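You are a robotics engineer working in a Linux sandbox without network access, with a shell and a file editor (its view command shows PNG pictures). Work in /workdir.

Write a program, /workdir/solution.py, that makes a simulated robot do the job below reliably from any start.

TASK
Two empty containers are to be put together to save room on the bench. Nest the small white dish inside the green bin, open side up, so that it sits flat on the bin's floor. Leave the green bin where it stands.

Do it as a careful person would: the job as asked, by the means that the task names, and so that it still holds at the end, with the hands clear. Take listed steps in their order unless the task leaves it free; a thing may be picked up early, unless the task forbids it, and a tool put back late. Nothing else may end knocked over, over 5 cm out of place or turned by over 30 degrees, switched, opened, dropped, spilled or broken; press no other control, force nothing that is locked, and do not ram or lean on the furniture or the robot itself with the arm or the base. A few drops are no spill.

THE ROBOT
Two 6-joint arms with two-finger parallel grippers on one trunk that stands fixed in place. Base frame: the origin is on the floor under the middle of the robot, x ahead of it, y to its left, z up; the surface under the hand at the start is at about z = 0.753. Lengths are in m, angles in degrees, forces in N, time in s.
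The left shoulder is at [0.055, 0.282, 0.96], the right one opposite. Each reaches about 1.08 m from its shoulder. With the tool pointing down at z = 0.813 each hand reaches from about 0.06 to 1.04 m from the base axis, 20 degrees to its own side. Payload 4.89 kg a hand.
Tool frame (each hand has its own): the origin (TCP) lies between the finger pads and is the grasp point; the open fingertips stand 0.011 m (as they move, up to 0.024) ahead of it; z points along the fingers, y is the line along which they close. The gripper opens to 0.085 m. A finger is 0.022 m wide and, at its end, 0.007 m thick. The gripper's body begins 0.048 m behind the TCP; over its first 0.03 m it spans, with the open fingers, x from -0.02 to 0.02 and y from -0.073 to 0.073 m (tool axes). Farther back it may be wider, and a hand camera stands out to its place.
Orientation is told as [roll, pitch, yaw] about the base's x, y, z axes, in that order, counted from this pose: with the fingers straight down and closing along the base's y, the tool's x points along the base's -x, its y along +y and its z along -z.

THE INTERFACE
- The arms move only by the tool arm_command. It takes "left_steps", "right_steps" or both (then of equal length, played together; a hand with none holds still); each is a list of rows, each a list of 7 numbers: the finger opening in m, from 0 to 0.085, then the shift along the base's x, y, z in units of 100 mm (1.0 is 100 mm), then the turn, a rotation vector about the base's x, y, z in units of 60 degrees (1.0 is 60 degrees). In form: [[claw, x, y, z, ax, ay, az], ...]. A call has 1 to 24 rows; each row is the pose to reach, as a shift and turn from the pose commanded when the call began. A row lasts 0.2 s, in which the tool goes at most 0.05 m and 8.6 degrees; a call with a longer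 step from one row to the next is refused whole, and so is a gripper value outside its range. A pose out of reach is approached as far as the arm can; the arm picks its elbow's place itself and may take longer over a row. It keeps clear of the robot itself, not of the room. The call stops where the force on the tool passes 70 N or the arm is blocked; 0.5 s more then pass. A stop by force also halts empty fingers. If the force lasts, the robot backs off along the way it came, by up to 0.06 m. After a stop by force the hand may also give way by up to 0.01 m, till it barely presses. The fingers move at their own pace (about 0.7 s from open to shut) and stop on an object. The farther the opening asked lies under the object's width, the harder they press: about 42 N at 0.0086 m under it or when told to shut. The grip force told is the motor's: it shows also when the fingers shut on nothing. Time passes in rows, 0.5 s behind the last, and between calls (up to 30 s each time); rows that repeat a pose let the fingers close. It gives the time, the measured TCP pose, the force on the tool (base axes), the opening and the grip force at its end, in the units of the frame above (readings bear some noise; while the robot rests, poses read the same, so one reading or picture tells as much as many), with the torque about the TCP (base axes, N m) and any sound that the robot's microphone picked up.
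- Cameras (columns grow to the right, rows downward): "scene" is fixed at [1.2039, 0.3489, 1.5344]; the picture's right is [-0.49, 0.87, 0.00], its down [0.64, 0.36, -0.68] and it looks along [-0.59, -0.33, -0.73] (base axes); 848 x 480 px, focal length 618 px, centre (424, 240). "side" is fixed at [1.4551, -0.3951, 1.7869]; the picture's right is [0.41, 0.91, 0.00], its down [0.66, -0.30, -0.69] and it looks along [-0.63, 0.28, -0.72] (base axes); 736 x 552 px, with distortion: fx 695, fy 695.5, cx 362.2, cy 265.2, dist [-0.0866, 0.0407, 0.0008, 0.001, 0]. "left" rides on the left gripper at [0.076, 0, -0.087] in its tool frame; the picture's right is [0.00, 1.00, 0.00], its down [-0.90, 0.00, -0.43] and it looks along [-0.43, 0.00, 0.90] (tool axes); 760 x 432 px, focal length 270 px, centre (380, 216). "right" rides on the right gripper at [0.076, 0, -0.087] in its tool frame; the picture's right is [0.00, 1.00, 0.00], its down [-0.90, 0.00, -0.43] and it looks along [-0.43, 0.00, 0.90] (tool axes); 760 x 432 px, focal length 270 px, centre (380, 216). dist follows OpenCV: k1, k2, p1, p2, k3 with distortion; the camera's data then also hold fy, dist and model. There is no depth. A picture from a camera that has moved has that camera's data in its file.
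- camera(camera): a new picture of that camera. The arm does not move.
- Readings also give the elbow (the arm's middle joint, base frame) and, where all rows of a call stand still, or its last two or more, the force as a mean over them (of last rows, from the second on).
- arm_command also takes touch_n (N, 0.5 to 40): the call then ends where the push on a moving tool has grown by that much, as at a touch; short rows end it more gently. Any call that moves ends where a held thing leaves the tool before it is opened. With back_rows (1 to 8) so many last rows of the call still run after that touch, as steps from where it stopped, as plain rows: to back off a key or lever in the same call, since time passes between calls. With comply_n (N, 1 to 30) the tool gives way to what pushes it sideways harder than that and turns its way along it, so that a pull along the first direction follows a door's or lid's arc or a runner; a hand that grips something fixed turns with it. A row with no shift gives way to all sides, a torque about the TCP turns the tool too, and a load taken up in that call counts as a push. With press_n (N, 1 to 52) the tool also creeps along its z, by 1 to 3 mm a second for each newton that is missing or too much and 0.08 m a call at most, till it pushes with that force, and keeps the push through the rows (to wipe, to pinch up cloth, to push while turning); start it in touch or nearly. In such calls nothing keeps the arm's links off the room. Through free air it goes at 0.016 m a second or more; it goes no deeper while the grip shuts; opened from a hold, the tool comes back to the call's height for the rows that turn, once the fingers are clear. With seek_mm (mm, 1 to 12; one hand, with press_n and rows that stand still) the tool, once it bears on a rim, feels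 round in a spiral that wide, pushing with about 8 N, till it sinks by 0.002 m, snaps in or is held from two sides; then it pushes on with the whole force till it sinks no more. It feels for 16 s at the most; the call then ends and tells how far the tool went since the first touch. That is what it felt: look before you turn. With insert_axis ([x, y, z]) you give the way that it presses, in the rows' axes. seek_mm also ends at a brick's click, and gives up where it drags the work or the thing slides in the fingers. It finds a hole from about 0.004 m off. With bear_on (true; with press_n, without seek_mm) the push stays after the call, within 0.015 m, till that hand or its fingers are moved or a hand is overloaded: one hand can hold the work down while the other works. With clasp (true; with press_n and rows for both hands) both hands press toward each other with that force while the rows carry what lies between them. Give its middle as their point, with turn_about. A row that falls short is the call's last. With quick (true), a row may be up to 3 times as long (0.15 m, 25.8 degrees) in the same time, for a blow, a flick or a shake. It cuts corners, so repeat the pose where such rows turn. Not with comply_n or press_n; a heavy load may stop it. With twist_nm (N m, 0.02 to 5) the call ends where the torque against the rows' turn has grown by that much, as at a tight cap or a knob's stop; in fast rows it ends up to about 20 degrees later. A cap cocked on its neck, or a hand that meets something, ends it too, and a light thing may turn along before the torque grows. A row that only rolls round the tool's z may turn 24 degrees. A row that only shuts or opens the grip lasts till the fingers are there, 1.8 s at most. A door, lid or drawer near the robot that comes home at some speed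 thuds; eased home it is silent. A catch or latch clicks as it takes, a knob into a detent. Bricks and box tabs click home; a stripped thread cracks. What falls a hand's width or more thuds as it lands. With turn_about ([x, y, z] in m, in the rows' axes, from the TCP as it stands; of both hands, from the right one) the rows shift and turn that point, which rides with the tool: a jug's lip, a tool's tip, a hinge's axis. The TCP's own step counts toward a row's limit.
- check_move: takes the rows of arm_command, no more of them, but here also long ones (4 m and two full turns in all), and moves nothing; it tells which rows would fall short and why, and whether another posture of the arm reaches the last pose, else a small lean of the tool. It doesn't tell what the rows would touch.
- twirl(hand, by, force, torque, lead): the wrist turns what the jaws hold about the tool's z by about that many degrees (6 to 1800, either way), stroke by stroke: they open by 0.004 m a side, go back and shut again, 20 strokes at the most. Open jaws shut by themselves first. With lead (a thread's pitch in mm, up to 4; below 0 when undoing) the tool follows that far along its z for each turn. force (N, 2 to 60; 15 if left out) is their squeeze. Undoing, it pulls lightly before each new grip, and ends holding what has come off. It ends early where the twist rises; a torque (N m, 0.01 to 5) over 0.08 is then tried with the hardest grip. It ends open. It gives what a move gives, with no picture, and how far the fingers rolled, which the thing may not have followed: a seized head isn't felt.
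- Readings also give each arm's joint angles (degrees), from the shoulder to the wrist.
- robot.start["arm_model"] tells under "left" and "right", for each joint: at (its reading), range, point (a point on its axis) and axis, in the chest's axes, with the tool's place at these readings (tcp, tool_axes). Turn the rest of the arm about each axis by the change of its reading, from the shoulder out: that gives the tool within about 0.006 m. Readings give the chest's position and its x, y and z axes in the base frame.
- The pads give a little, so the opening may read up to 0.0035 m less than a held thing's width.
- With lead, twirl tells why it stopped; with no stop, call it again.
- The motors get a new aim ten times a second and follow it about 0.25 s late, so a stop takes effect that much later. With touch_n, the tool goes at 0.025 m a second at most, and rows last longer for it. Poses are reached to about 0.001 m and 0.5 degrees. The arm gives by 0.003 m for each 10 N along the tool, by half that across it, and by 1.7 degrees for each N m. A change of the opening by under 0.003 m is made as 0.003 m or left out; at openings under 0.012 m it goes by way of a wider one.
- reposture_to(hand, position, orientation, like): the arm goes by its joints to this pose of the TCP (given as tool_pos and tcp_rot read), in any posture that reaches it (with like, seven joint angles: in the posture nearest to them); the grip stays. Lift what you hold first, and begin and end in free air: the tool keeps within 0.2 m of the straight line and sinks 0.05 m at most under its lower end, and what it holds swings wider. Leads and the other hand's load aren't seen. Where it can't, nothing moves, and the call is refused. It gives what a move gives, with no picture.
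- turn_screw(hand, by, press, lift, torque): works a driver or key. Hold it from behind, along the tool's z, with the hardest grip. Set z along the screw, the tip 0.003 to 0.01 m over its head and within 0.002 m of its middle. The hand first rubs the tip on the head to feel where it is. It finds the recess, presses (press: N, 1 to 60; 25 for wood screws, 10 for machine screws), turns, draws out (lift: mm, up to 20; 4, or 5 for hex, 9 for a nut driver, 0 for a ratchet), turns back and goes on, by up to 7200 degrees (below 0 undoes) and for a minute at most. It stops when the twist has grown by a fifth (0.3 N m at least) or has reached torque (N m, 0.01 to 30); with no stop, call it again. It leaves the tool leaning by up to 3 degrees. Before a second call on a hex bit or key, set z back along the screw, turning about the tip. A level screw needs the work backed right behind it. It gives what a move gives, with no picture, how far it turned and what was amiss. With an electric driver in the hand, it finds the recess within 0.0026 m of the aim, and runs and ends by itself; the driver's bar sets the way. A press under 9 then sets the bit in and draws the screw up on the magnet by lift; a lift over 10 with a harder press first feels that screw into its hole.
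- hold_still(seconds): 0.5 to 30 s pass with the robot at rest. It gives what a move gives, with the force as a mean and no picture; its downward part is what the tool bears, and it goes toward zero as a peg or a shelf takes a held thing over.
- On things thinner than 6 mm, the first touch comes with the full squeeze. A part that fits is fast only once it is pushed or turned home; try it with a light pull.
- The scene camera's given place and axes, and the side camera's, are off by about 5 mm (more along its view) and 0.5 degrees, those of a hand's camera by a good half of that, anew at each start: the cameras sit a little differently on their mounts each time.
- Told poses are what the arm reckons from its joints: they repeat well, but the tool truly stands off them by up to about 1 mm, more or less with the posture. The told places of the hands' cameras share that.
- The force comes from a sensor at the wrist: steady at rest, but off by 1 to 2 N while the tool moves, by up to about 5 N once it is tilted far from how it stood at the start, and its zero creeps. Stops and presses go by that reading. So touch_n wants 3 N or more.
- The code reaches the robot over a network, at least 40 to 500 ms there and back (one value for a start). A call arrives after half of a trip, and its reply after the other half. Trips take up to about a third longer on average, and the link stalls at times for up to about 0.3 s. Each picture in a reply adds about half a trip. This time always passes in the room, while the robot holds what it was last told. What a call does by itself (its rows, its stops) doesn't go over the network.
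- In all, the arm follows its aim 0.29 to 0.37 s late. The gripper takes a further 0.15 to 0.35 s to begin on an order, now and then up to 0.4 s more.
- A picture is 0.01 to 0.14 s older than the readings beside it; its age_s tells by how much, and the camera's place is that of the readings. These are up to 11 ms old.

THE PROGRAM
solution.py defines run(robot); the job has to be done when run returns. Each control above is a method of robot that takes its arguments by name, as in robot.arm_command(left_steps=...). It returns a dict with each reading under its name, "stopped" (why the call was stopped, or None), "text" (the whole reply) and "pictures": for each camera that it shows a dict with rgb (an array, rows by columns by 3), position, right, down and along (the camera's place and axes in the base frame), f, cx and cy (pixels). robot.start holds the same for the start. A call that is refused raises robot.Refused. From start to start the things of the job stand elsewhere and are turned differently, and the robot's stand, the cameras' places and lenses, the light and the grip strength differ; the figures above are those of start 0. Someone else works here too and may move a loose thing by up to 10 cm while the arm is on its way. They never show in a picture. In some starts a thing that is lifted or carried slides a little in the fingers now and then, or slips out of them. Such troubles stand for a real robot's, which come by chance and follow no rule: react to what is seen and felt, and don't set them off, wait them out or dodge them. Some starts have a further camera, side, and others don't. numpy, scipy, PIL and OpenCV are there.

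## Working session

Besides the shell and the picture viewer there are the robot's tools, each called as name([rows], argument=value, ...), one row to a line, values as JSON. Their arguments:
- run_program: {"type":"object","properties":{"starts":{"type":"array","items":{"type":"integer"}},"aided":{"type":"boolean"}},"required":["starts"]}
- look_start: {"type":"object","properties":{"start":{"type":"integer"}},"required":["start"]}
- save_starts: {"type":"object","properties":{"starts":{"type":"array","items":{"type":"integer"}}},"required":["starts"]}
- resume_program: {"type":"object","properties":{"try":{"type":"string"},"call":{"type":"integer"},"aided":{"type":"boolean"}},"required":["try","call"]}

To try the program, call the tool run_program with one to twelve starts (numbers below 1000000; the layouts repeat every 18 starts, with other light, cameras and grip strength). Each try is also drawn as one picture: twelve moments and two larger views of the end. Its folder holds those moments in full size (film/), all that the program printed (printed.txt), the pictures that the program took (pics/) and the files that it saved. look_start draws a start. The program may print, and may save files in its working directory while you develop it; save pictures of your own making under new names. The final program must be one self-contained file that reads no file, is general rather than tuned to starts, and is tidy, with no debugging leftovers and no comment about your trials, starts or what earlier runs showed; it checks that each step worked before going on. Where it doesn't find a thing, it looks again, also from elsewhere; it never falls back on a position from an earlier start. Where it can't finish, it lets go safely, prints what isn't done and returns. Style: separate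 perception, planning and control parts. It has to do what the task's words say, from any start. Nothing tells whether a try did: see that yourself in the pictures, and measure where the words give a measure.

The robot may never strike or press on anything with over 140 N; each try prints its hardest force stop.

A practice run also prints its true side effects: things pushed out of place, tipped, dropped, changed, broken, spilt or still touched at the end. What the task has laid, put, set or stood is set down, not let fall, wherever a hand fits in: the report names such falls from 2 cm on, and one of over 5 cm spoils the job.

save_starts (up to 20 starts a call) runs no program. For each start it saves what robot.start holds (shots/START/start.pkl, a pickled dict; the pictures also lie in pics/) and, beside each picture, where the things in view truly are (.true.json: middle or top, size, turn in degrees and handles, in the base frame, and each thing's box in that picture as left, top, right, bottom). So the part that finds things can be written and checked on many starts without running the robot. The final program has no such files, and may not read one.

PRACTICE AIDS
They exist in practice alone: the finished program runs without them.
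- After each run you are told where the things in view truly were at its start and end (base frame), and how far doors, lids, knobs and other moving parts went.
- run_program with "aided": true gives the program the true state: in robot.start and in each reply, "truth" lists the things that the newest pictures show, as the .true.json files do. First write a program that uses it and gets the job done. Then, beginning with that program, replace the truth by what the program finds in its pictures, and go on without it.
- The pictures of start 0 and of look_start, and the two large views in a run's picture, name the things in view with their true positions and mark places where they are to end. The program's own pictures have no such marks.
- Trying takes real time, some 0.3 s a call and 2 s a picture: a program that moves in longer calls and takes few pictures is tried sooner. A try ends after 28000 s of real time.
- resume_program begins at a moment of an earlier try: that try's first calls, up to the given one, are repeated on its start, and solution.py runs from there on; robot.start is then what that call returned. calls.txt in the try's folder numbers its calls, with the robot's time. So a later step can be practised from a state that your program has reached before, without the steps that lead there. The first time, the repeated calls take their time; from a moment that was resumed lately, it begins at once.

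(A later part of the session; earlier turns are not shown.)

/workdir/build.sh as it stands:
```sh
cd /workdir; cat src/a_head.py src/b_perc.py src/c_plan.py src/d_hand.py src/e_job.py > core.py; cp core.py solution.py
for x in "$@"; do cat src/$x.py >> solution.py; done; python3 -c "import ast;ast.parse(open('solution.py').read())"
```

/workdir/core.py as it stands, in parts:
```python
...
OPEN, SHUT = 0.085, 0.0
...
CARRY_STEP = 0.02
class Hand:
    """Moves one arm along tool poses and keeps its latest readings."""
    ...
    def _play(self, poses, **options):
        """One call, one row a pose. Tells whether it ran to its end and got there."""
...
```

View /workdir/runs/006_start0/pics/017_left.png

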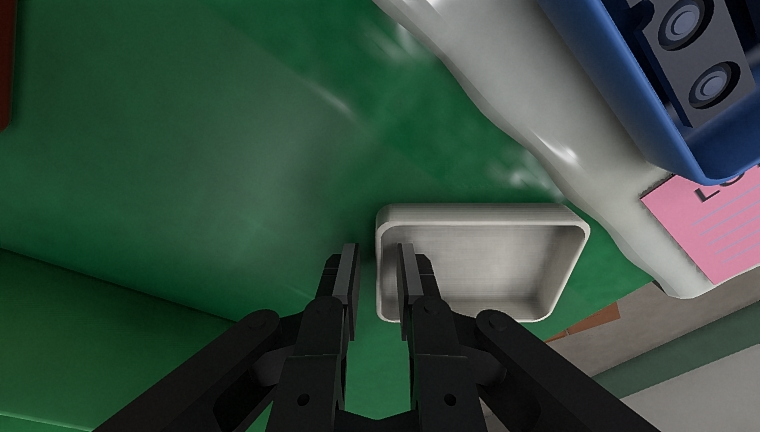

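```bash
cd /workdir; cat runs/007_start0/dbg.txt | cut -c1-700; for r in runs/004_* runs/005_*; do echo == $r; grep -E "^(shut|lift1|lift2|over|half|touch)" $r/dbg.txt $r/printed.txt 2>/dev/null | sed 's/.*txt://' | cut -c1-200 | sed 's/bin \[.*//'; done
```

```text
t: 38.1
left_tool_pos: [0.884, 0.0453, 0.783]
left_tcp_rot: [0.0, -6.0, -51.7]
left_force: [0.1, -0.5, 0.7]
left_mean force: [0.09, -0.2, 0.79]
left_moment: [0.04, 0.03, 0.01]
left_finger_gap: 0.0027
left_gripper_force: 36.8
left_joint angles: [15.0, 68.2, 0.0, 36.9, 109.9, 86.4, -36.6]
left_elbow: [0.4389, 0.3111, 1.1181]
right_tool_pos: [0.5858, -0.2547, 1.0411]
right_tcp_rot: [0.0, 0.0, 0.0]
right_force: [0.4, 0.1, -0.2]
right_mean force: [0.13, -0.08, -0.12]
right_moment: [0.0, 0.07, 0.02]
right_finger_gap: 0.0853
right_gripper_force: 0.1
right_joint angles: [3.4, 7.4, 0.0, 97.1, 104.5, 90.0, 3.4]
right_elbow: [0.1139, -0.41, 1.381]
left joints allow a turn about the tool's z of: [130.0, -210.0]
chest position: [0.0001, -0.0001, 0.9599]
chest axes: [[1.0, 0.0, 0.0], [0.0, 1.0, 0.0], [0.0, 0.0, 1.0]]
39.2 [0.8845 0.0453 0.7914] 0.0044 0.0 [-0.6, 0.3, 0.2] [-0.06, -0.1, -0.01] None ([0.918, 0.07, 0.762], -142.0, 0)
40.3 [0.8846 0.0454 0.7987] 0.0027 37.0 [0.5, -0.1, 0.0] [-0.02, 0.06, -0.01] None ([0.918, 0.07, 0.77], -142.0, 0)
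41.5 [0.8847 0.0455 0.8066] 0.0027 36.7 [0.0, 0.1, -0.1] [-0.06, 0.0, -0.01] None ([0.918, 0.07, 0.778], -142.0, 0)
42.8 [0.8844 0.0454 0.8145] 0.0 34.4 [-0.1, 0.1, 0.2] [-0.03, -0.02, 0.01] stopped in row 2 (left hand): the held thing left the tool; the commanded pose is now the measured one ([0.914, 0.067, 0.762], -142.0, 0)
44.0 [0.8846 0.0455 0.8229] 0.0 33.8 [-0.3, -0.1, 0.3] [0.01, -0.06, 0.01] None ([0.914, 0.067, 0.762], -142.0, 0)
45.1 [0.8846 0.0453 0.8308] 0.0 33.9 [-0.1, 0.1, 0.4] [-0.01, 0.0, 0.01] None ([0.914, 0.067, 0.762], -142.0, 0)
46.2 [0.8846 0.0453 0.8384] 0.0 34.0 [-0.2, 0.3, 0.1] [-0.06, -0.02, -0.01] None ([0.914, 0.067, 0.762], -142.0, 0)
47.4 [0.8846 0.0454 0.8463] 0.0 33.9 [-0.4, -0.1, -0.1] [-0.02, -0.07, -0.01] None ([0.914, 0.067, 0.762], -142.0, 0)
48.6 [0.8848 0.0453 0.8546] 0.0 34.0 [-0.2, -0.2, -0.2] [0.01, -0.05, 0.02] None ([0.914, 0.067, 0.762], -142.0, 0)
49.7 [0.8844 0.0453 0.8623] 0.0 33.4 [-0.1, 0.2, 0.1] [-0.04, -0.02, -0.02] None ([0.914, 0.067, 0.762], -142.0, 0)
== runs/004_start0
shut t 17.6 tcp [0.8845 0.0457 0.7833] gap 0.0027 36.6 F [-0.1, -0.1, 1.2] None | dish [0.918, 0.07, 0.762] -141.0 0 
lift1 t 19.6 tcp [0.8843 0.0456 0.7952] gap 0.0027 36.7 F [0.2, 0.3, -0.6] None | dish [0.918, 0.07, 0.774] -141.0 0 
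lift2 t 21.6 tcp [0.8841 0.046  0.8592] gap 0.0027 36.7 F [-0.3, 0.3, -0.1] None | dish [0.918, 0.071, 0.838] -141.0 0 
over t 24.3 tcp [ 0.8063 -0.1069  0.8613] gap 0.0027 36.3 F [-0.1, 0.1, 0.9] None | dish [0.847, -0.102, 0.84] -171.0 0 
half t 27.7 tcp [ 0.8063 -0.1069  0.815 ] gap 0.0027 36.9 F [-0.1, 0.0, 0.1] None | dish [0.847, -0.102, 0.794] -171.0 0 
touch t 31.0 tcp [ 0.8062 -0.1068  0.7868] gap 0.0027 36.4 F [-0.1, -0.1, 1.7] stopped in row 14 (left hand): the force on the tool changed by as much as was asked; the commanded pose now lies on the 
== runs/004_start13
shut t 32.6 tcp [ 0.8852 -0.0497  0.7833] gap 0.0028 17.8 F [0.2, 0.6, 1.0] None | dish [0.925, -0.041, 0.762] 8.0 0 
lift1 t 35.0 tcp [ 0.885  -0.0495  0.7952] gap 0.0028 16.8 F [0.1, 0.8, -0.1] None | dish [0.925, -0.041, 0.774] 8.0 0 
lift2 t 37.6 tcp [ 0.8854 -0.0498  0.8589] gap 0.0028 16.9 F [-0.2, 0.2, -0.6] None | dish [0.925, -0.041, 0.838] 8.0 0 
over t 40.8 tcp [ 0.8336 -0.1528  0.8608] gap 0.0028 16.8 F [0.2, 0.7, 0.0] None | dish [0.874, -0.15, 0.835] 0.0 1 
half t 45.5 tcp [ 0.8335 -0.1525  0.8146] gap 0.0028 16.7 F [0.4, 0.7, 0.1] None | dish [0.874, -0.15, 0.789] 0.0 1 
touch t 49.2 tcp [ 0.8339 -0.1526  0.7913] gap 0.0028 15.9 F [-0.2, 0.4, 1.5] stopped in row 12 (right hand): the force on the tool changed by as much as was asked; the commanded pose now lies on the 
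== runs/004_start15
shut t 39.7 tcp [0.9539 0.0093 0.784 ] gap 0.0027 15.2 F [-0.6, -0.6, -0.6] None | dish [0.995, 0.026, 0.762] -136.0 0 
lift1 t 42.0 tcp [0.9538 0.0096 0.7966] gap 0.0027 16.5 F [-0.6, -1.0, -1.0] None | dish [0.995, 0.026, 0.774] -136.0 0 
lift2 t 44.3 tcp [0.9538 0.0098 0.8601] gap 0.0027 16.3 F [-0.9, -1.4, -0.8] None | dish [0.995, 0.026, 0.838] -136.0 0 
over t 47.7 tcp [ 0.8685 -0.0792  0.8623] gap 0.0027 16.4 F [-0.2, -1.2, 0.6] None | dish [0.908, -0.099, 0.84] 176.0 0 
half t 52.0 tcp [ 0.8683 -0.0791  0.8165] gap 0.0027 16.5 F [-0.3, -1.1, 0.7] None | dish [0.908, -0.099, 0.794] 176.0 0 
touch t 55.9 tcp [ 0.8686 -0.0795  0.7881] gap 0.0027 16.2 F [-0.2, -1.5, 1.1] stopped in row 14 (left hand): the force on the tool changed by as much as was asked; the commanded pose now lies on the 
== runs/004_start8
shut t 16.4 tcp [0.8769 0.0722 0.784 ] gap 0.0028 25.9 F [0.2, 0.0, 1.0] None | dish [0.915, 0.054, 0.762] 144.0 0 
lift1 t 18.1 tcp [0.8768 0.0723 0.7964] gap 0.0028 25.5 F [0.2, -0.1, 0.1] None | dish [0.915, 0.054, 0.775] 144.0 0 
lift2 t 20.1 tcp [0.8769 0.0724 0.8606] gap 0.0028 25.9 F [-0.1, 0.2, -0.2] None | dish [0.915, 0.054, 0.839] 144.0 0 
over t 22.7 tcp [ 0.8948 -0.0957  0.8619] gap 0.0028 26.1 F [0.3, 0.9, 0.4] None | dish [0.936, -0.089, 0.84] 178.0 0 
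half t 26.2 tcp [ 0.8953 -0.0957  0.8162] gap 0.0028 25.8 F [0.5, 0.3, 0.7] None | dish [0.937, -0.089, 0.794] 178.0 0 
touch t 29.6 tcp [ 0.8958 -0.0957  0.7879] gap 0.0028 25.9 F [-0.3, 0.1, 2.5] stopped in row 14 (right hand): the force on the tool changed by as much as was asked; the commanded pose now lies on the 
== runs/005_start1
shut t 17.0 tcp [8.839e-01 5.000e-04 7.835e-01] gap 0.0029 18.0 F [-1.1, -0.1, -0.2] None | dish [0.923, -0.014, 0.762] -28.0 0 
lift1 t 19.3 tcp [8.838e-01 7.000e-04 7.956e-01] gap 0.0029 18.3 F [-0.6, 0.4, -1.6] None | dish [0.923, -0.014, 0.774] -28.0 0 
lift2 t 21.8 tcp [0.8839 0.001  0.8601] gap 0.0029 18.1 F [-0.5, 0.0, -1.3] None | dish [0.923, -0.013, 0.839] -28.0 0 
over t 25.3 tcp [ 0.8768 -0.1596  0.8639] gap 0.0029 17.6 F [-1.4, 1.4, -0.2] None | dish [0.918, -0.153, 0.842] 1.0 0 
half t 29.7 tcp [ 0.8771 -0.1593  0.8174] gap 0.0029 18.4 F [-0.3, 0.6, -0.2] None | dish [0.918, -0.153, 0.796] 1.0 0 
touch t 33.6 tcp [ 0.8776 -0.1594  0.7873] gap 0.0029 18.5 F [-0.5, 0.9, 0.8] stopped in row 14 (right hand): the force on the tool changed by as much as was asked; the commanded pose now lies on the 
== runs/005_start14
shut t 21.1 tcp [0.8088 0.0278 0.7817] gap 0.0028 28.5 F [0.3, -0.2, 0.7] None | dish [0.821, 0.066, 0.762] 71.0 0 
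lift1 t 23.5 tcp [0.8087 0.028  0.7943] gap 0.0028 28.7 F [-0.2, 0.4, -0.4] None | dish [0.821, 0.066, 0.774] 71.0 0 
lift2 t 26.0 tcp [0.8088 0.0278 0.8575] gap 0.0028 28.4 F [-0.2, 0.1, -0.4] None | dish [0.821, 0.066, 0.838] 71.0 0 
over t 30.0 tcp [ 0.8709 -0.108   0.8617] gap 0.0028 28.6 F [-0.4, 1.1, -0.4] None | dish [0.911, -0.104, 0.842] 5.0 0 
half t 34.5 tcp [ 0.871  -0.1075  0.8162] gap 0.0028 28.7 F [-0.5, 0.3, -0.1] None | dish [0.911, -0.104, 0.796] 5.0 0 
touch t 38.6 tcp [ 0.8711 -0.1079  0.7857] gap 0.0028 28.7 F [-0.2, 0.2, 1.3] stopped in row 15 (right hand): the force on the tool changed by as much as was asked; the commanded pose now lies on the 
== runs/005_start16
shut t 35.9 tcp [0.8891 0.0519 0.7845] gap 0.0027 17.2 F [0.4, 0.0, -0.6] None | dish [0.931, 0.053, 0.762] 14.0 0 
lift1 t 38.4 tcp [0.8888 0.0519 0.7965] gap 0.0027 17.1 F [0.2, 0.3, -1.2] None | dish [0.931, 0.053, 0.774] 14.0 0 
lift2 t 41.0 tcp [0.8889 0.052  0.8609] gap 0.0027 17.1 F [0.0, 0.0, -1.3] None | dish [0.931, 0.053, 0.839] 14.0 0 
over t 44.4 tcp [ 0.9086 -0.0685  0.8646] gap 0.0027 16.8 F [-0.1, -0.1, -1.0] None | dish [0.95, -0.063, 0.842] 20.0 0 
half t 49.2 tcp [ 0.9085 -0.0681  0.8184] gap 0.0027 17.4 F [0.3, 0.1, -0.8] None | dish [0.95, -0.063, 0.796] 20.0 0 
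touch t 53.5 tcp [ 0.9091 -0.0681  0.7883] gap 0.0027 17.1 F [0.2, -0.1, 0.2] stopped in row 14 (left hand): the force on the tool changed by as much as was asked; the commanded pose now lies on the r
== runs/005_start3
shut t 35.7 tcp [0.952  0.0494 0.7847] gap 0.0026 23.7 F [-0.1, 0.5, 0.1] None | dish [0.982, 0.05, 0.762] 108.0 0 
lift1 t 38.3 tcp [0.9518 0.0496 0.7961] gap 0.0026 22.6 F [0.2, 1.3, -0.2] None | dish [0.982, 0.05, 0.763] 107.0 0 
lift2 t 41.2 tcp [0.9519 0.0494 0.86  ] gap 0.0026 23.5 F [0.2, 0.5, -0.4] None | dish [0.982, 0.05, 0.827] 107.0 0 
over t 45.3 tcp [ 0.8799 -0.0961  0.8638] gap 0.0026 22.9 F [0.2, 0.8, 0.1] None | dish [0.91, -0.1, 0.83] 99.0 1 
half t 50.6 tcp [ 0.8799 -0.0957  0.8182] gap 0.0026 23.5 F [-0.1, 0.5, 0.3] None | dish [0.91, -0.1, 0.785] 99.0 1 
touch t 54.2 tcp [ 0.8801 -0.0955  0.7993] gap 0.0026 23.5 F [0.2, 0.2, 0.8] stopped in row 11 (left hand): the force on the tool changed by as much as was asked; the commanded pose now lies on the ro
== runs/005_start4
shut t 20.9 tcp [0.9374 0.0054 0.7843] gap 0.0027 24.0 F [0.7, -0.2, 1.3] None | dish [0.914, -0.029, 0.762] 44.0 0 
lift1 t 22.8 tcp [0.937  0.0053 0.7959] gap 0.0027 24.7 F [1.1, -0.2, 0.2] None | dish [0.914, -0.03, 0.774] 44.0 0 
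lift2 t 24.5 tcp [0.9371 0.0051 0.8488] gap 0.0 21.5 F [1.3, -0.4, 1.1] stopped in row 5 (left hand): the held thing left the tool; the commanded pose is now the measured one | dish [0.917, -0.026, 0.
over t 27.5 tcp [ 0.7654 -0.0912  0.8643] gap 0.0 21.5 F [0.8, -0.6, 0.6] None | dish [0.917, -0.026, 0.762] 45.0 0 
half t 31.0 tcp [ 0.7657 -0.0915  0.8182] gap 0.0 21.4 F [0.3, 0.0, 0.6] None | dish [0.917, -0.026, 0.762] 45.0 0 
touch t 34.9 tcp [ 0.7655 -0.0918  0.783 ] gap 0.0 21.6 F [1.2, -0.6, 1.0] None | dish [0.917, -0.026, 0.762] 45.0 0 
== runs/005_start5
shut t 26.7 tcp [0.8047 0.1128 0.7823] gap 0.0028 29.5 F [-0.3, 0.5, 0.5] None | dish [0.821, 0.076, 0.762] -67.0 0 
lift1 t 28.6 tcp [0.8046 0.1128 0.7939] gap 0.0028 29.0 F [0.5, 0.4, -1.1] None | dish [0.821, 0.076, 0.773] -67.0 0 
lift2 t 30.8 tcp [0.8047 0.1129 0.8583] gap 0.0028 29.5 F [0.0, 0.8, -0.7] None | dish [0.821, 0.076, 0.838] -67.0 0 
over t 33.9 tcp [ 0.7858 -0.0333  0.8621] gap 0.0 25.6 F [-0.7, -0.1, -0.2] stopped in row 10 (left hand): the held thing left the tool; the commanded pose is now the measured one | dish [0.852, 0.024
half t 37.7 tcp [ 0.784  -0.0499  0.8161] gap 0.0 25.5 F [-0.4, 0.5, 0.4] None | dish [0.852, 0.024, 0.784] -6.0 78 
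touch t 41.7 tcp [ 0.784  -0.0501  0.7808] gap 0.0 24.2 F [-0.1, 0.3, 2.4] None | dish [0.852, 0.024, 0.784] -6.0 78 
== runs/005_start7
shut t 22.9 tcp [0.8948 0.1045 0.7836] gap 0.003 25.8 F [0.2, 0.3, 0.1] None | dish [0.87, 0.072, 0.762] 49.0 0 
lift1 t 25.5 tcp [0.8948 0.1046 0.7956] gap 0.003 25.7 F [-0.3, 0.3, -0.3] None | dish [0.87, 0.072, 0.774] 49.0 0 
lift2 t 28.4 tcp [0.8952 0.1045 0.8595] gap 0.003 25.7 F [0.1, 0.2, -0.6] None | dish [0.87, 0.072, 0.831] 49.0 0 
over t 32.4 tcp [ 0.8181 -0.0433  0.863 ] gap 0.0 24.2 F [-0.3, 0.0, -0.5] stopped in row 9 (left hand): the held thing left the tool; the commanded pose is now the measured one | dish [0.817, 0.003, 
half t 37.8 tcp [ 0.8164 -0.0468  0.8171] gap 0.0 25.2 F [-0.7, 0.9, 0.4] None | dish [0.817, 0.003, 0.822] 22.0 0 
touch t 42.4 tcp [ 0.8164 -0.0474  0.7816] gap 0.0 24.4 F [-0.2, 0.8, 1.3] None | dish [0.839, -0.022, 0.787] -4.0 89 
== runs/005_start9
shut t 16.1 tcp [0.8581 0.0666 0.7847] gap 0.0029 26.8 F [0.3, -0.5, 0.3] None | dish [0.899, 0.073, 0.762] -2.0 0 
lift1 t 17.9 tcp [0.8581 0.067  0.7962] gap 0.0029 26.9 F [0.1, 0.2, -0.6] None | dish [0.899, 0.074, 0.774] -2.0 0 
lift2 t 19.9 tcp [0.8574 0.0667 0.8598] gap 0.0029 27.1 F [0.3, 0.2, -0.7] None | dish [0.899, 0.074, 0.837] -2.0 0 
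over t 22.2 tcp [ 0.9061 -0.0803  0.8633] gap 0.0 25.5 F [0.1, 0.5, 0.3] stopped in row 8 (right hand): the held thing left the tool; the commanded pose is now the measured one | dish [0.902, 0.002, 0
half t 25.6 tcp [ 0.9122 -0.0963  0.8183] gap 0.0 25.7 F [0.1, 0.4, 0.3] None | dish [0.902, 0.002, 0.762] -13.0 0 
touch t 29.4 tcp [ 0.9119 -0.0963  0.7829] gap 0.0 26.1 F [-0.1, 0.2, 1.7] None | dish [0.902, 0.002, 0.762] -13.0 0 
```

```bash
cd /workdir; cat > src/x_drop.py <<'E'

# ---- test fixture: lets the dish go on the way, to practise the recovery
DROPS=[3];_rng=np.random.default_rng()
_follow=Hand.follow
def _fo(s,path,step=0.04,**o):
    if step==CARRY_STEP and len(path)>5 and s.opening==SHUT and DROPS[0]>0 and np.linalg.norm(path[-1][:3,3]-path[0][:3,3])>0.05:
        DROPS[0]-=1
        k=int(_rng.uniform(0.25,0.85)*len(path));dbg('FIXTURE DROP at',k,'of',len(path))
        _follow(s,path[:k],step)
        s.opening=0.012
        s._play([s.aim]*2+[path[min(k+1,len(path)-1)]]+[path[min(k+3,len(path)-1)]]*2)
        return False
    return _follow(s,path,step,**o)
Hand.follow=_fo
E
sh build.sh z_debug x_drop
```

```text
(no output)
```

run_program(starts=[1,2,5,6,7,11], aided=true)

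```text
start 1: the program ran to its end; ended at 75 s after 29 calls; force stops 0; side effects: screw dish tipped; picture: runs/008_start1/film.png
truly, at the start (base frame, m): screw dish middle [0.923, -0.014, 0.762], turned -28.0 degrees; green tested bin top [0.893, -0.154, 0.755], turned -89.0 degrees; tester lid middle [0.639, 0.188, 0.834], turned to -0.0 degrees (shut 0.0, open 100.0); supply mains plug middle [0.605, -0.338, 0.819], turned -180.0 degrees; test button middle [0.648, 0.305, 0.807], slid to -0.0 (shut 0.0, open 0.004); tester mains plug middle [0.705, -0.338, 0.819], turned -180.0 degrees; tester power switch middle [0.648, 0.343, 0.808], turned to -12.0 degrees (shut -12.0, open 12.0); circuit board tester middle [0.638, 0.23, 0.796], turned 90.0 degrees; supply mains cord middle [0.562, 0.191, 0.761]; tester mains cord middle [0.625, -0.127, 0.766]; red reject bin middle [0.7, 0.005, 0.783], turned 91.0 degrees; circuit board middle [0.701, 0.006, 0.762], turned -177.0 degrees; circuit board middle [0.851, 0.296, 0.771], turned 96.0 degrees; ink pad middle [0.865, -0.292, 0.761], turned 90.0 degrees; circuit board middle [0.871, 0.376, 0.777], turned 38.0 degrees; green tested bin middle [0.893, -0.154, 0.783], turned -89.0 degrees
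truly, at the end (base frame, m): screw dish middle [0.919, -0.068, 0.783], turned -2.0 degrees; green tested bin top [0.893, -0.154, 0.755], turned -89.0 degrees; red reject bin middle [0.7, 0.005, 0.783], turned 91.0 degrees; tester lid middle [0.639, 0.188, 0.834], turned to -0.0 degrees (shut 0.0, open 100.0); circuit board middle [0.701, 0.006, 0.762], turned -177.0 degrees; silicone key strip middle [0.907, 0.117, 0.768], turned 177.0 degrees; green tested bin middle [0.893, -0.154, 0.783], turned -89.0 degrees; silicone key strip middle [0.911, 0.139, 0.768], turned 177.0 degrees; key strip tray middle [0.91, 0.15, 0.771], turned 88.0 degrees; silicone key strip middle [0.907, 0.161, 0.768], turned 179.0 degrees; test button middle [0.648, 0.305, 0.807], slid to -0.0 (shut 0.0, open 0.004); tester power switch middle [0.648, 0.343, 0.808], turned to -12.0 degrees (shut -12.0, open 12.0); silicone key strip middle [0.913, 0.183, 0.768], turned 178.0 degrees; circuit board tester middle [0.638, 0.23, 0.796], turned 90.0 degrees; tester mains cord middle [0.625, -0.127, 0.766]; supply mains cord middle [0.562, 0.191, 0.761]
truly, parts that move: tester lid turns from 0 (shut) to 100 (open) degrees: -0 at the start, -0 to -0 on the way, -0 at the end; test button slides from 0 (shut) to 4 (open) mm: -0 at the start, -0 to -0 on the way, -0 at the end; tester power switch turns from -12 (shut) to 12 (open) degrees: -12 at the start, -12 to -12 on the way, -12 at the end
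Not done: the dish does not lie flat in the bin, and there is no safe way to take it there.

start 2: the program ran to its end; ended at 56 s after 25 calls; force stops 0; side effects: none; picture: runs/008_start2/film.png
truly, at the start (base frame, m): screw dish middle [0.917, -0.018, 0.762], turned 155.0 degrees; green tested bin top [0.85, -0.15, 0.755], turned 90.0 degrees; tester lid middle [0.589, 0.188, 0.834], turned to -0.0 degrees (shut 0.0, open 100.0); supply mains plug middle [0.555, -0.338, 0.819], turned -180.0 degrees; circuit board tester middle [0.588, 0.23, 0.796], turned 90.0 degrees; tester mains plug middle [0.655, -0.338, 0.819], turned -180.0 degrees; supply mains cord middle [0.512, 0.191, 0.761]; test button middle [0.598, 0.305, 0.807], slid to -0.0 (shut 0.0, open 0.004); tester power switch middle [0.598, 0.343, 0.808], turned to -12.0 degrees (shut -12.0, open 12.0); red reject bin middle [0.65, 0.005, 0.783], turned 91.0 degrees; circuit board middle [0.651, 0.006, 0.762], turned -177.0 degrees; tester mains cord middle [0.575, -0.127, 0.766]; circuit board middle [0.801, 0.296, 0.771], turned 96.0 degrees; silicone key strip middle [0.857, 0.161, 0.768], turned 179.0 degrees; silicone key strip middle [0.857, 0.117, 0.768], turned 177.0 degrees; silicone key strip middle [0.861, 0.139, 0.768], turned 177.0 degrees
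truly, at the end (base frame, m): screw dish middle [0.862, -0.136, 0.766], turned 174.0 degrees; green tested bin top [0.85, -0.15, 0.755], turned 90.0 degrees; green tested bin middle [0.85, -0.15, 0.783], turned 90.0 degrees; tester lid middle [0.589, 0.188, 0.834], turned to -0.0 degrees (shut 0.0, open 100.0); circuit board tester middle [0.588, 0.23, 0.796], turned 90.0 degrees; supply mains cord middle [0.512, 0.191, 0.761]; test button middle [0.598, 0.305, 0.807], slid to -0.0 (shut 0.0, open 0.004); inspection stamp middle [0.95, -0.285, 0.792], turned -180.0 degrees; silicone key strip middle [0.857, 0.117, 0.768], turned 177.0 degrees; ink pad middle [0.815, -0.292, 0.761], turned 90.0 degrees; tester power switch middle [0.598, 0.343, 0.808], turned to -12.0 degrees (shut -12.0, open 12.0); silicone key strip middle [0.861, 0.139, 0.768], turned 177.0 degrees; red reject bin middle [0.65, 0.005, 0.783], turned 91.0 degrees; key strip tray middle [0.86, 0.15, 0.771], turned 88.0 degrees; circuit board middle [0.651, 0.006, 0.762], turned -177.0 degrees; silicone key strip middle [0.857, 0.161, 0.768], turned 179.0 degrees
truly, parts that move: tester lid turns from 0 (shut) to 100 (open) degrees: -0 at the start, -0 to -0 on the way, -0 at the end; test button slides from 0 (shut) to 4 (open) mm: -0 at the start, -0 to -0 on the way, -0 at the end; tester power switch turns from -12 (shut) to 12 (open) degrees: -12 at the start, -12 to -12 on the way, -12 at the end
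Done: the white dish lies flat in the green bin, open side up.

start 5: the program ran to its end; ended at 226 s after 96 calls; force stops 0; side effects: none; picture: runs/008_start5/film.png
truly, at the start (base frame, m): screw dish middle [0.757, 0.086, 0.762], turned -64.0 degrees; green tested bin top [0.8, -0.05, 0.755], turned 90.0 degrees; tester lid middle [0.539, 0.288, 0.834], turned to -0.0 degrees (shut 0.0, open 100.0); supply mains plug middle [0.505, -0.238, 0.819], turned 180.0 degrees; tester mains plug middle [0.605, -0.238, 0.819], turned 180.0 degrees; circuit board tester middle [0.538, 0.33, 0.796], turned 90.0 degrees; test button middle [0.548, 0.405, 0.807], slid to -0.0 (shut 0.0, open 0.004); supply mains cord middle [0.462, 0.291, 0.761]; tester power switch middle [0.549, 0.443, 0.808], turned to -12.0 degrees (shut -12.0, open 12.0); tester mains cord middle [0.525, -0.027, 0.766]; red reject bin middle [0.6, 0.105, 0.783], turned 91.0 degrees; circuit board middle [0.601, 0.105, 0.762], turned -177.0 degrees; ink pad middle [0.765, -0.192, 0.761], turned 90.0 degrees
truly, at the end (base frame, m): screw dish middle [0.799, -0.046, 0.766], turned -85.0 degrees; green tested bin top [0.8, -0.05, 0.755], turned 90.0 degrees; green tested bin middle [0.8, -0.05, 0.783], turned 90.0 degrees; inspection stamp middle [0.9, -0.185, 0.792], turned -180.0 degrees; ink pad middle [0.765, -0.192, 0.761], turned 90.0 degrees; supply mains plug middle [0.505, -0.238, 0.819], turned 180.0 degrees; red reject bin middle [0.6, 0.105, 0.783], turned 91.0 degrees; tester mains plug middle [0.605, -0.238, 0.819], turned 180.0 degrees; silicone key strip middle [0.807, 0.217, 0.768], turned 177.0 degrees; circuit board middle [0.601, 0.105, 0.762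], turned -177.0 degrees; silicone key strip middle [0.811, 0.239, 0.768], turned 177.0 degrees; key strip tray middle [0.81, 0.25, 0.771], turned 88.0 degrees; silicone key strip middle [0.807, 0.261, 0.768], turned 179.0 degrees; tester mains cord middle [0.525, -0.027, 0.766]; silicone key strip middle [0.813, 0.283, 0.768], turned 178.0 degrees; lot card middle [0.934, 0.25, 0.761], turned 90.0 degrees
truly, parts that move: tester lid turns from 0 (shut) to 100 (open) degrees: -0 at the start, -0 to -0 on the way, -0 at the end; test button slides from 0 (shut) to 4 (open) mm: -0 at the start, -0 to -0 on the way, -0 at the end; tester power switch turns from -12 (shut) to 12 (open) degrees: -12 at the start, -12 to -12 on the way, -12 at the end
Done: the white dish lies flat in the green bin, open side up.

start 6: the program ran to its end; ended at 112 s after 49 calls; force stops 0; side effects: none; picture: runs/008_start6/film.png
truly, at the start (base frame, m): screw dish middle [0.888, -0.02, 0.762], turned 108.0 degrees; green tested bin top [0.829, -0.148, 0.755], turned 85.0 degrees; tester mains plug middle [0.605, -0.338, 0.819], turned 180.0 degrees; tester lid middle [0.539, 0.188, 0.834], turned to -0.0 degrees (shut 0.0, open 100.0); supply mains plug middle [0.505, -0.338, 0.819], turned 180.0 degrees; test button middle [0.548, 0.305, 0.807], slid to -0.0 (shut 0.0, open 0.004); circuit board tester middle [0.538, 0.23, 0.796], turned 90.0 degrees; ink pad middle [0.765, -0.292, 0.761], turned 90.0 degrees; tester power switch middle [0.549, 0.343, 0.808], turned to -12.0 degrees (shut -12.0, open 12.0); supply mains cord middle [0.462, 0.191, 0.761]; red reject bin middle [0.6, 0.005, 0.783], turned 91.0 degrees; inspection stamp middle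 [0.9, -0.285, 0.792], turned -180.0 degrees; circuit board middle [0.601, 0.005, 0.762], turned -177.0 degrees; green tested bin middle [0.829, -0.148, 0.783], turned 85.0 degrees; circuit board middle [0.751, 0.296, 0.771], turned 96.0 degrees; tester mains cord middle [0.525, -0.127, 0.766]
truly, at the end (base frame, m): screw dish middle [0.833, -0.148, 0.766], turned 85.0 degrees; green tested bin top [0.829, -0.147, 0.755], turned 85.0 degrees; green tested bin middle [0.829, -0.147, 0.783], turned 85.0 degrees; inspection stamp middle [0.9, -0.285, 0.792], turned -180.0 degrees; ink pad middle [0.765, -0.292, 0.761], turned 90.0 degrees; tester lid middle [0.539, 0.188, 0.834], turned to -0.0 degrees (shut 0.0, open 100.0); silicone key strip middle [0.807, 0.117, 0.768], turned 177.0 degrees; tester mains plug middle [0.605, -0.338, 0.819], turned 180.0 degrees; red reject bin middle [0.6, 0.005, 0.783], turned 91.0 degrees; test button middle [0.548, 0.305, 0.807], slid to -0.0 (shut 0.0, open 0.004); circuit board tester middle [0.538, 0.23, 0.796], turned 90.0 degrees; silicone key strip middle [0.811, 0.139, 0.768], turned 177.0 degrees; circuit board middle [0.601, 0.005, 0.762], turned -177.0 degrees; key strip tray middle [0.81, 0.15, 0.771], turned 88.0 degrees; tester power switch middle [0.549, 0.343, 0.808], turned to -12.0 degrees (shut -12.0, open 12.0); silicone key strip middle [0.807, 0.161, 0.768], turned 179.0 degrees
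truly, parts that move: tester lid turns from 0 (shut) to 100 (open) degrees: -0 at the start, -0 to -0 on the way, -0 at the end; test button slides from 0 (shut) to 4 (open) mm: -0 at the start, -0 to -0 on the way, -0 at the end; tester power switch turns from -12 (shut) to 12 (open) degrees: -12 at the start, -12 to -12 on the way, -12 at the end
Done: the white dish lies flat in the green bin, open side up.

start 7: the program ran to its end; ended at 280 s after 104 calls; force stops 0; side effects: none; picture: runs/008_start7/film.png
truly, at the start (base frame, m): screw dish middle [0.87, 0.072, 0.762], turned 49.0 degrees; green tested bin top [0.8, -0.05, 0.755], turned 90.0 degrees; tester lid middle [0.539, 0.288, 0.834], turned to -0.0 degrees (shut 0.0, open 100.0); test button middle [0.548, 0.405, 0.807], slid to -0.0 (shut 0.0, open 0.004); supply mains plug middle [0.505, -0.238, 0.819], turned 180.0 degrees; circuit board tester middle [0.538, 0.33, 0.796], turned 90.0 degrees; tester power switch middle [0.549, 0.443, 0.808], turned to -12.0 degrees (shut -12.0, open 12.0); tester mains plug middle [0.605, -0.238, 0.819], turned 180.0 degrees; supply mains cord middle [0.462, 0.291, 0.761]; circuit board middle [0.751, 0.396, 0.771], turned 96.0 degrees; red reject bin middle [0.6, 0.105, 0.783], turned 91.0 degrees; circuit board middle [0.601, 0.105, 0.762], turned -177.0 degrees; silicone key strip middle [0.807, 0.261, 0.768], turned 179.0 degrees; silicone key strip middle [0.813, 0.283, 0.768], turned 178.0 degrees; silicone key strip middle [0.811, 0.239, 0.768], turned 177.0 degrees; silicone key strip middle [0.807, 0.217, 0.768], turned 177.0 degrees
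truly, at the end (base frame, m): screw dish middle [0.82, -0.05, 0.766], turned 0.0 degrees; green tested bin top [0.8, -0.05, 0.755], turned 90.0 degrees; green tested bin middle [0.8, -0.05, 0.783], turned 90.0 degrees; inspection stamp middle [0.9, -0.185, 0.792], turned -180.0 degrees; ink pad middle [0.765, -0.192, 0.761], turned 90.0 degrees; supply mains plug middle [0.505, -0.238, 0.819], turned 180.0 degrees; tester mains plug middle [0.605, -0.238, 0.819], turned 180.0 degrees; silicone key strip middle [0.807, 0.217, 0.768], turned 177.0 degrees; red reject bin middle [0.6, 0.105, 0.783], turned 91.0 degrees; circuit board middle [0.601, 0.105, 0.762], turned -177.0 degrees; silicone key strip middle [0.811, 0.239, 0.768], turned 177.0 degrees; key strip tray middle [0.81, 0.25, 0.771], turned 88.0 degrees; silicone key strip middle [0.807, 0.261, 0.768], turned 179.0 degrees; tester mains cord middle [0.525, -0.027, 0.766]; silicone key strip middle [0.813, 0.283, 0.768], turned 178.0 degrees; lot card middle [0.934, 0.25, 0.761], turned 90.0 degrees
truly, parts that move: tester lid turns from 0 (shut) to 100 (open) degrees: -0 at the start, -0 to -0 on the way, -0 at the end; test button slides from 0 (shut) to 4 (open) mm: -0 at the start, -0 to -0 on the way, -0 at the end; tester power switch turns from -12 (shut) to 12 (open) degrees: -12 at the start, -12 to -12 on the way, -12 at the end
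Done: the white dish lies flat in the green bin, open side up.

start 11: the program ran to its end; ended at 97 s after 45 calls; force stops 0; side effects: none; picture: runs/008_start11/film.png
truly, at the start (base frame, m): screw dish middle [0.875, 0.057, 0.762], turned -111.0 degrees; green tested bin top [0.8, -0.1, 0.755], turned 90.0 degrees; tester lid middle [0.539, 0.238, 0.834], turned to -0.0 degrees (shut 0.0, open 100.0); supply mains plug middle [0.505, -0.288, 0.819], turned 180.0 degrees; tester mains plug middle [0.605, -0.288, 0.819], turned 180.0 degrees; circuit board tester middle [0.538, 0.28, 0.796], turned 90.0 degrees; test button middle [0.548, 0.355, 0.807], slid to -0.0 (shut 0.0, open 0.004); supply mains cord middle [0.462, 0.241, 0.761]; red reject bin middle [0.6, 0.055, 0.783], turned 91.0 degrees; tester power switch middle [0.549, 0.393, 0.808], turned to -12.0 degrees (shut -12.0, open 12.0); circuit board middle [0.601, 0.055, 0.762], turned -177.0 degrees; tester mains cord middle [0.525, -0.077, 0.766]; silicone key strip middle [0.807, 0.167, 0.768], turned 177.0 degrees; silicone key strip middle [0.807, 0.211, 0.768], turned 179.0 degrees; silicone key strip middle [0.811, 0.189, 0.768], turned 177.0 degrees; circuit board middle [0.751, 0.346, 0.771], turned 96.0 degrees
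truly, at the end (base frame, m): screw dish middle [0.832, -0.1, 0.766], turned -91.0 degrees; green tested bin top [0.8, -0.1, 0.755], turned 90.0 degrees; green tested bin middle [0.8, -0.1, 0.783], turned 90.0 degrees; silicone key strip middle [0.807, 0.167, 0.768], turned 177.0 degrees; silicone key strip middle [0.811, 0.189, 0.768], turned 177.0 degrees; inspection stamp middle [0.9, -0.235, 0.792], turned -180.0 degrees; red reject bin middle [0.6, 0.055, 0.783], turned 91.0 degrees; supply mains plug middle [0.505, -0.288, 0.819], turned 180.0 degrees; ink pad middle [0.765, -0.242, 0.761], turned 90.0 degrees; key strip tray middle [0.81, 0.2, 0.771], turned 88.0 degrees; circuit board middle [0.601, 0.055, 0.762], turned -177.0 degrees; silicone key strip middle [0.807, 0.211, 0.768], turned 179.0 degrees; tester mains plug middle [0.605, -0.288, 0.819], turned 180.0 degrees; silicone key strip middle [0.813, 0.233, 0.768], turned 178.0 degrees; lot card middle [0.934, 0.2, 0.761], turned 90.0 degrees; tester mains cord middle [0.525, -0.077, 0.766]
truly, parts that move: tester lid turns from 0 (shut) to 100 (open) degrees: -0 at the start, -0 to -0 on the way, -0 at the end; test button slides from 0 (shut) to 4 (open) mm: -0 at the start, -0 to -0 on the way, -0 at the end; tester power switch turns from -12 (shut) to 12 (open) degrees: -12 at the start, -12 to -12 on the way, -12 at the end
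Done: the white dish lies flat in the green bin, open side up.
```

```bash
cd /workdir; cat > show.sh <<'E'
for r in "$@"; do echo == $r; grep -vE "^(glance|camera_shift|dish_still_there -> True|bin_now|pick -> True|find_fallen_dish -> \[)" $r/dbg.txt | sed -E 's/ bin \[.*TRUE/ TRUE/; s/survey -> None dish mid/survey/; s/stopped in row [0-9]+ \((left|right) hand\)://; s/; the commanded.*//; s/the force on the tool changed by as much as was asked/TOUCH/; s/\[0\.[0-9]+ -?0\.[0-9]+ 0\.[0-9]+ yaw/[yaw/' | cut -c1-200; done
E
sh show.sh runs/008_*
```

```text
== runs/008_start1
make_plan -> Plan(right end w 0.003 lean 12 cost 0.30 spot None)  (0.9s)
survey [ 0.9225 -0.0141  0.762 ] [yaw 152 tilt 0] TRUE [0.923, -0.014, 0.762] yaw -28.0 tilt 0 (8.4s)
make_plan -> Plan(right end w 0.003 lean 12 cost 0.30 spot None)  (0.9s)
hold_now -> Grasp(lean 13.0 depth 13.2 at [41.3  5.3 31. ])  (0.0s)
FIXTURE DROP at 24 of 40
deliver -> False  (0.0s)
survey [ 0.9202 -0.0672  0.7835] [yaw 178 tilt 90] TRUE [0.919, -0.068, 0.783] yaw -2.0 tilt 90 (15.0s)
make_plan -> None  (0.1s)
== runs/008_start11
make_plan -> Plan(left end w 0.003 lean -6 cost 0.18 spot None)  (1.1s)
survey [0.8745 0.056  0.762 ] [yaw 69 tilt 0] TRUE [0.875, 0.057, 0.762] yaw -111.0 tilt 0 (8.1s)
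make_plan -> Plan(left end w 0.003 lean -6 cost 0.25 spot None)  (1.1s)
hold_now -> Grasp(lean -6.0 depth 13.0 at [-41.    1.4  30.3])  (0.0s)
FIXTURE DROP at 11 of 40
deliver -> False  (0.0s)
survey [0.8631 0.0169 0.762 ] [yaw 51 tilt 0] TRUE [0.863, 0.018, 0.762] yaw -129.0 tilt 0 (10.1s)
make_plan -> Plan(left end w 0.003 lean -12 cost 0.30 spot None)  (1.4s)
hold_now -> Grasp(lean -12.2 depth 13.6 at [40.9  3.8 30.6])  (0.0s)
FIXTURE DROP at 22 of 40
deliver -> False  (0.0s)
survey [ 0.832  -0.1009  0.766 ] [yaw 89 tilt 0] TRUE [0.832, -0.1, 0.766] yaw -91.0 tilt 0 (10.9s)
== runs/008_start2
make_plan -> Plan(right end w 0.003 lean 6 cost 0.17 spot None)  (1.0s)
survey [ 0.917  -0.0183  0.762 ] [yaw 155 tilt 0] TRUE [0.917, -0.018, 0.762] yaw 155.0 tilt 0 (9.0s)
make_plan -> Plan(right end w 0.003 lean 6 cost 0.23 spot None)  (0.9s)
hold_now -> Grasp(lean 6.4 depth 14.1 at [41.2  2.1 29.3])  (0.0s)
FIXTURE DROP at 27 of 40
deliver -> False  (0.0s)
survey [ 0.863  -0.1366  0.766 ] [yaw -6 tilt 0] TRUE [0.862, -0.136, 0.766] yaw 174.0 tilt 0 (9.6s)
== runs/008_start5
make_plan -> Plan(left end w 0.003 lean 6 cost 0.21 spot None)  (1.6s)
survey -> the green bin was not found dish mid [0.7543 0.0934 0.762 ] [yaw 116 tilt 0] TRUE [0.757, 0.086, 0.762] yaw -64.0 tilt 0 (2.5s)
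survey -> the green bin was not found dish mid [0.7543 0.0935 0.762 ] [yaw 117 tilt 0] TRUE [0.757, 0.086, 0.762] yaw -64.0 tilt 0 (8.2s)
survey -> the green bin was not found dish mid [0.7543 0.0935 0.762 ] [yaw 117 tilt 0] TRUE [0.757, 0.086, 0.762] yaw -64.0 tilt 0 (2.5s)
survey [0.7576 0.0887 0.762 ] [yaw 117 tilt 0] TRUE [0.757, 0.086, 0.762] yaw -64.0 tilt 0 (9.8s)
make_plan -> Plan(left end w 0.003 lean 6 cost 0.21 spot None)  (1.4s)
dish_still_there -> False [yaw 117 tilt 0] (0.1s)
pick -> False  (0.2s)
survey [0.8142 0.0932 0.762 ] [yaw 113 tilt 0] TRUE [0.815, 0.093, 0.762] yaw -67.0 tilt 0 (10.0s)
make_plan -> Plan(left end w 0.003 lean 0 cost 0.17 spot None)  (1.7s)
   stop left 118.8 [0.7971 0.1324 0.8451] aim [0.7974 0.1324 0.8558] gap 0.0 [-0.2, 0.4, -0.1]  the held thing left the tool
survey [0.8133 0.0954 0.762 ] [yaw 113 tilt 0] TRUE [0.814, 0.095, 0.762] yaw -67.0 tilt 0 (9.6s)
make_plan -> Plan(left end w 0.003 lean 0 cost 0.24 spot None)  (1.4s)
hold_now -> Grasp(lean 0.3 depth 9.8 at [40.7  0.6 32.6])  (0.0s)
FIXTURE DROP at 18 of 40
deliver -> False  (0.0s)
survey [0.7877 0.0343 0.7905] [yaw -90 tilt 50] TRUE [0.787, 0.035, 0.791] yaw -90.0 tilt 50 (14.4s)
make_plan -> Plan(left side w 0.003 lean 0 cost 1.23 spot None)  (0.5s)
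hold_now -> Grasp(lean 0.8 depth 13.0 at [-0.4 28.1 29.5])  (0.0s)
FIXTURE DROP at 29 of 40
deliver -> False  (0.0s)
survey [ 0.7991 -0.0445  0.766 ] [yaw 95 tilt 0] TRUE [0.799, -0.046, 0.766] yaw -85.0 tilt 0 (9.6s)
== runs/008_start6
make_plan -> Plan(right end w 0.003 lean -6 cost 0.21 spot None)  (1.4s)
survey [ 0.8878 -0.0194  0.762 ] [yaw 108 tilt 0] TRUE [0.888, -0.02, 0.762] yaw 108.0 tilt 0 (8.7s)
make_plan -> Plan(right end w 0.003 lean -6 cost 0.31 spot None)  (1.1s)
hold_now -> Grasp(lean -5.6 depth 12.8 at [40.9  1.6 30.5])  (0.0s)
FIXTURE DROP at 24 of 40
deliver -> False  (0.0s)
survey [ 0.8395 -0.1468  0.7821] [yaw -60 tilt 24] TRUE [0.84, -0.149, 0.782] yaw 120.0 tilt 21 (15.2s)
make_plan -> Plan(right side w 0.003 lean 12 cost 1.51 spot None)  (1.2s)
hold_now -> Grasp(lean 9.6 depth 5.8 at [-5.8 27.9 38. ])  (0.0s)
hold_now -> Grasp(lean 9.8 depth 7.0 at [-6.7 28.  36.8])  (0.0s)
   stop right 99.7 [ 0.8626 -0.144   0.7947] aim [ 0.8626 -0.1438  0.7915] gap 0.0028 [-0.5, -0.1, 1.8]  TOUCH
deliver -> True  (0.2s)
survey [ 0.834  -0.1474  0.766 ] [yaw 85 tilt 0] TRUE [0.833, -0.148, 0.766] yaw 85.0 tilt 0 (9.8s)
== runs/008_start7
survey [0.8684 0.0714 0.762 ] [yaw 49 tilt 0] TRUE [0.87, 0.072, 0.762] yaw 49.0 tilt 0 (8.1s)
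make_plan -> Plan(left end w 0.003 lean -6 cost 0.13 spot None)  (1.1s)
survey -> the green bin was not found dish mid [0.8684 0.0714 0.762 ] [yaw 49 tilt 0] TRUE [0.87, 0.072, 0.762] yaw 49.0 tilt 0 (2.4s)
survey -> the green bin was not found dish mid [0.8652 0.082  0.762 ] [yaw 49 tilt 0] TRUE [0.87, 0.072, 0.762] yaw 49.0 tilt 0 (8.7s)
survey -> the green bin was not found dish mid [0.8652 0.082  0.762 ] [yaw 49 tilt 0] TRUE [0.87, 0.072, 0.762] yaw 49.0 tilt 0 (2.5s)
survey [0.87   0.0727 0.762 ] [yaw 49 tilt 0] TRUE [0.87, 0.072, 0.762] yaw 49.0 tilt 0 (9.3s)
make_plan -> Plan(left end w 0.003 lean -6 cost 0.13 spot None)  (1.3s)
dish_still_there -> False [yaw 49 tilt 0] (0.1s)
pick -> False  (0.2s)
survey [0.8156 0.115  0.762 ] [yaw 50 tilt 0] TRUE [0.815, 0.115, 0.762] yaw 50.0 tilt 0 (10.2s)
make_plan -> Plan(left end w 0.003 lean 0 cost 0.09 spot None)  (1.0s)
   stop left 156.0 [0.7888 0.0839 0.8548] aim [0.7891 0.0839 0.8558] gap 0.0 [-0.7, 0.3, -0.5]  the held thing left the tool
survey [0.8107 0.1075 0.762 ] [yaw 51 tilt 0] TRUE [0.81, 0.107, 0.762] yaw 51.0 tilt 0 (9.2s)
make_plan -> Plan(left end w 0.003 lean 0 cost 0.09 spot None)  (0.9s)
hold_now -> Grasp(lean -1.0 depth 14.3 at [-41.3  -0.   28.3])  (0.0s)
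FIXTURE DROP at 27 of 40
deliver -> False  (0.0s)
survey [0.8197 0.0039 0.8218] [yaw -163 tilt 1] TRUE [0.82, 0.003, 0.822] yaw 17.0 tilt 0 (15.3s)
make_plan -> Plan(left end w 0.003 lean 12 cost 1.10 spot None)  (1.6s)
hold_now -> Grasp(lean 13.1 depth 14.1 at [41.3  4.4 30.2])  (0.0s)
hold_now -> Grasp(lean 13.1 depth 13.4 at [41.4  4.4 30.8])  (0.0s)
   stop left 263.8 [ 0.7792 -0.0537  0.788 ] aim [ 0.7788 -0.0537  0.7853] gap 0.003 [0.4, 1.2, 1.4]  TOUCH
deliver -> True  (0.1s)
survey [ 0.8204 -0.0491  0.766 ] [yaw 0 tilt 0] TRUE [0.82, -0.05, 0.766] yaw 0.0 tilt 0 (7.5s)
```

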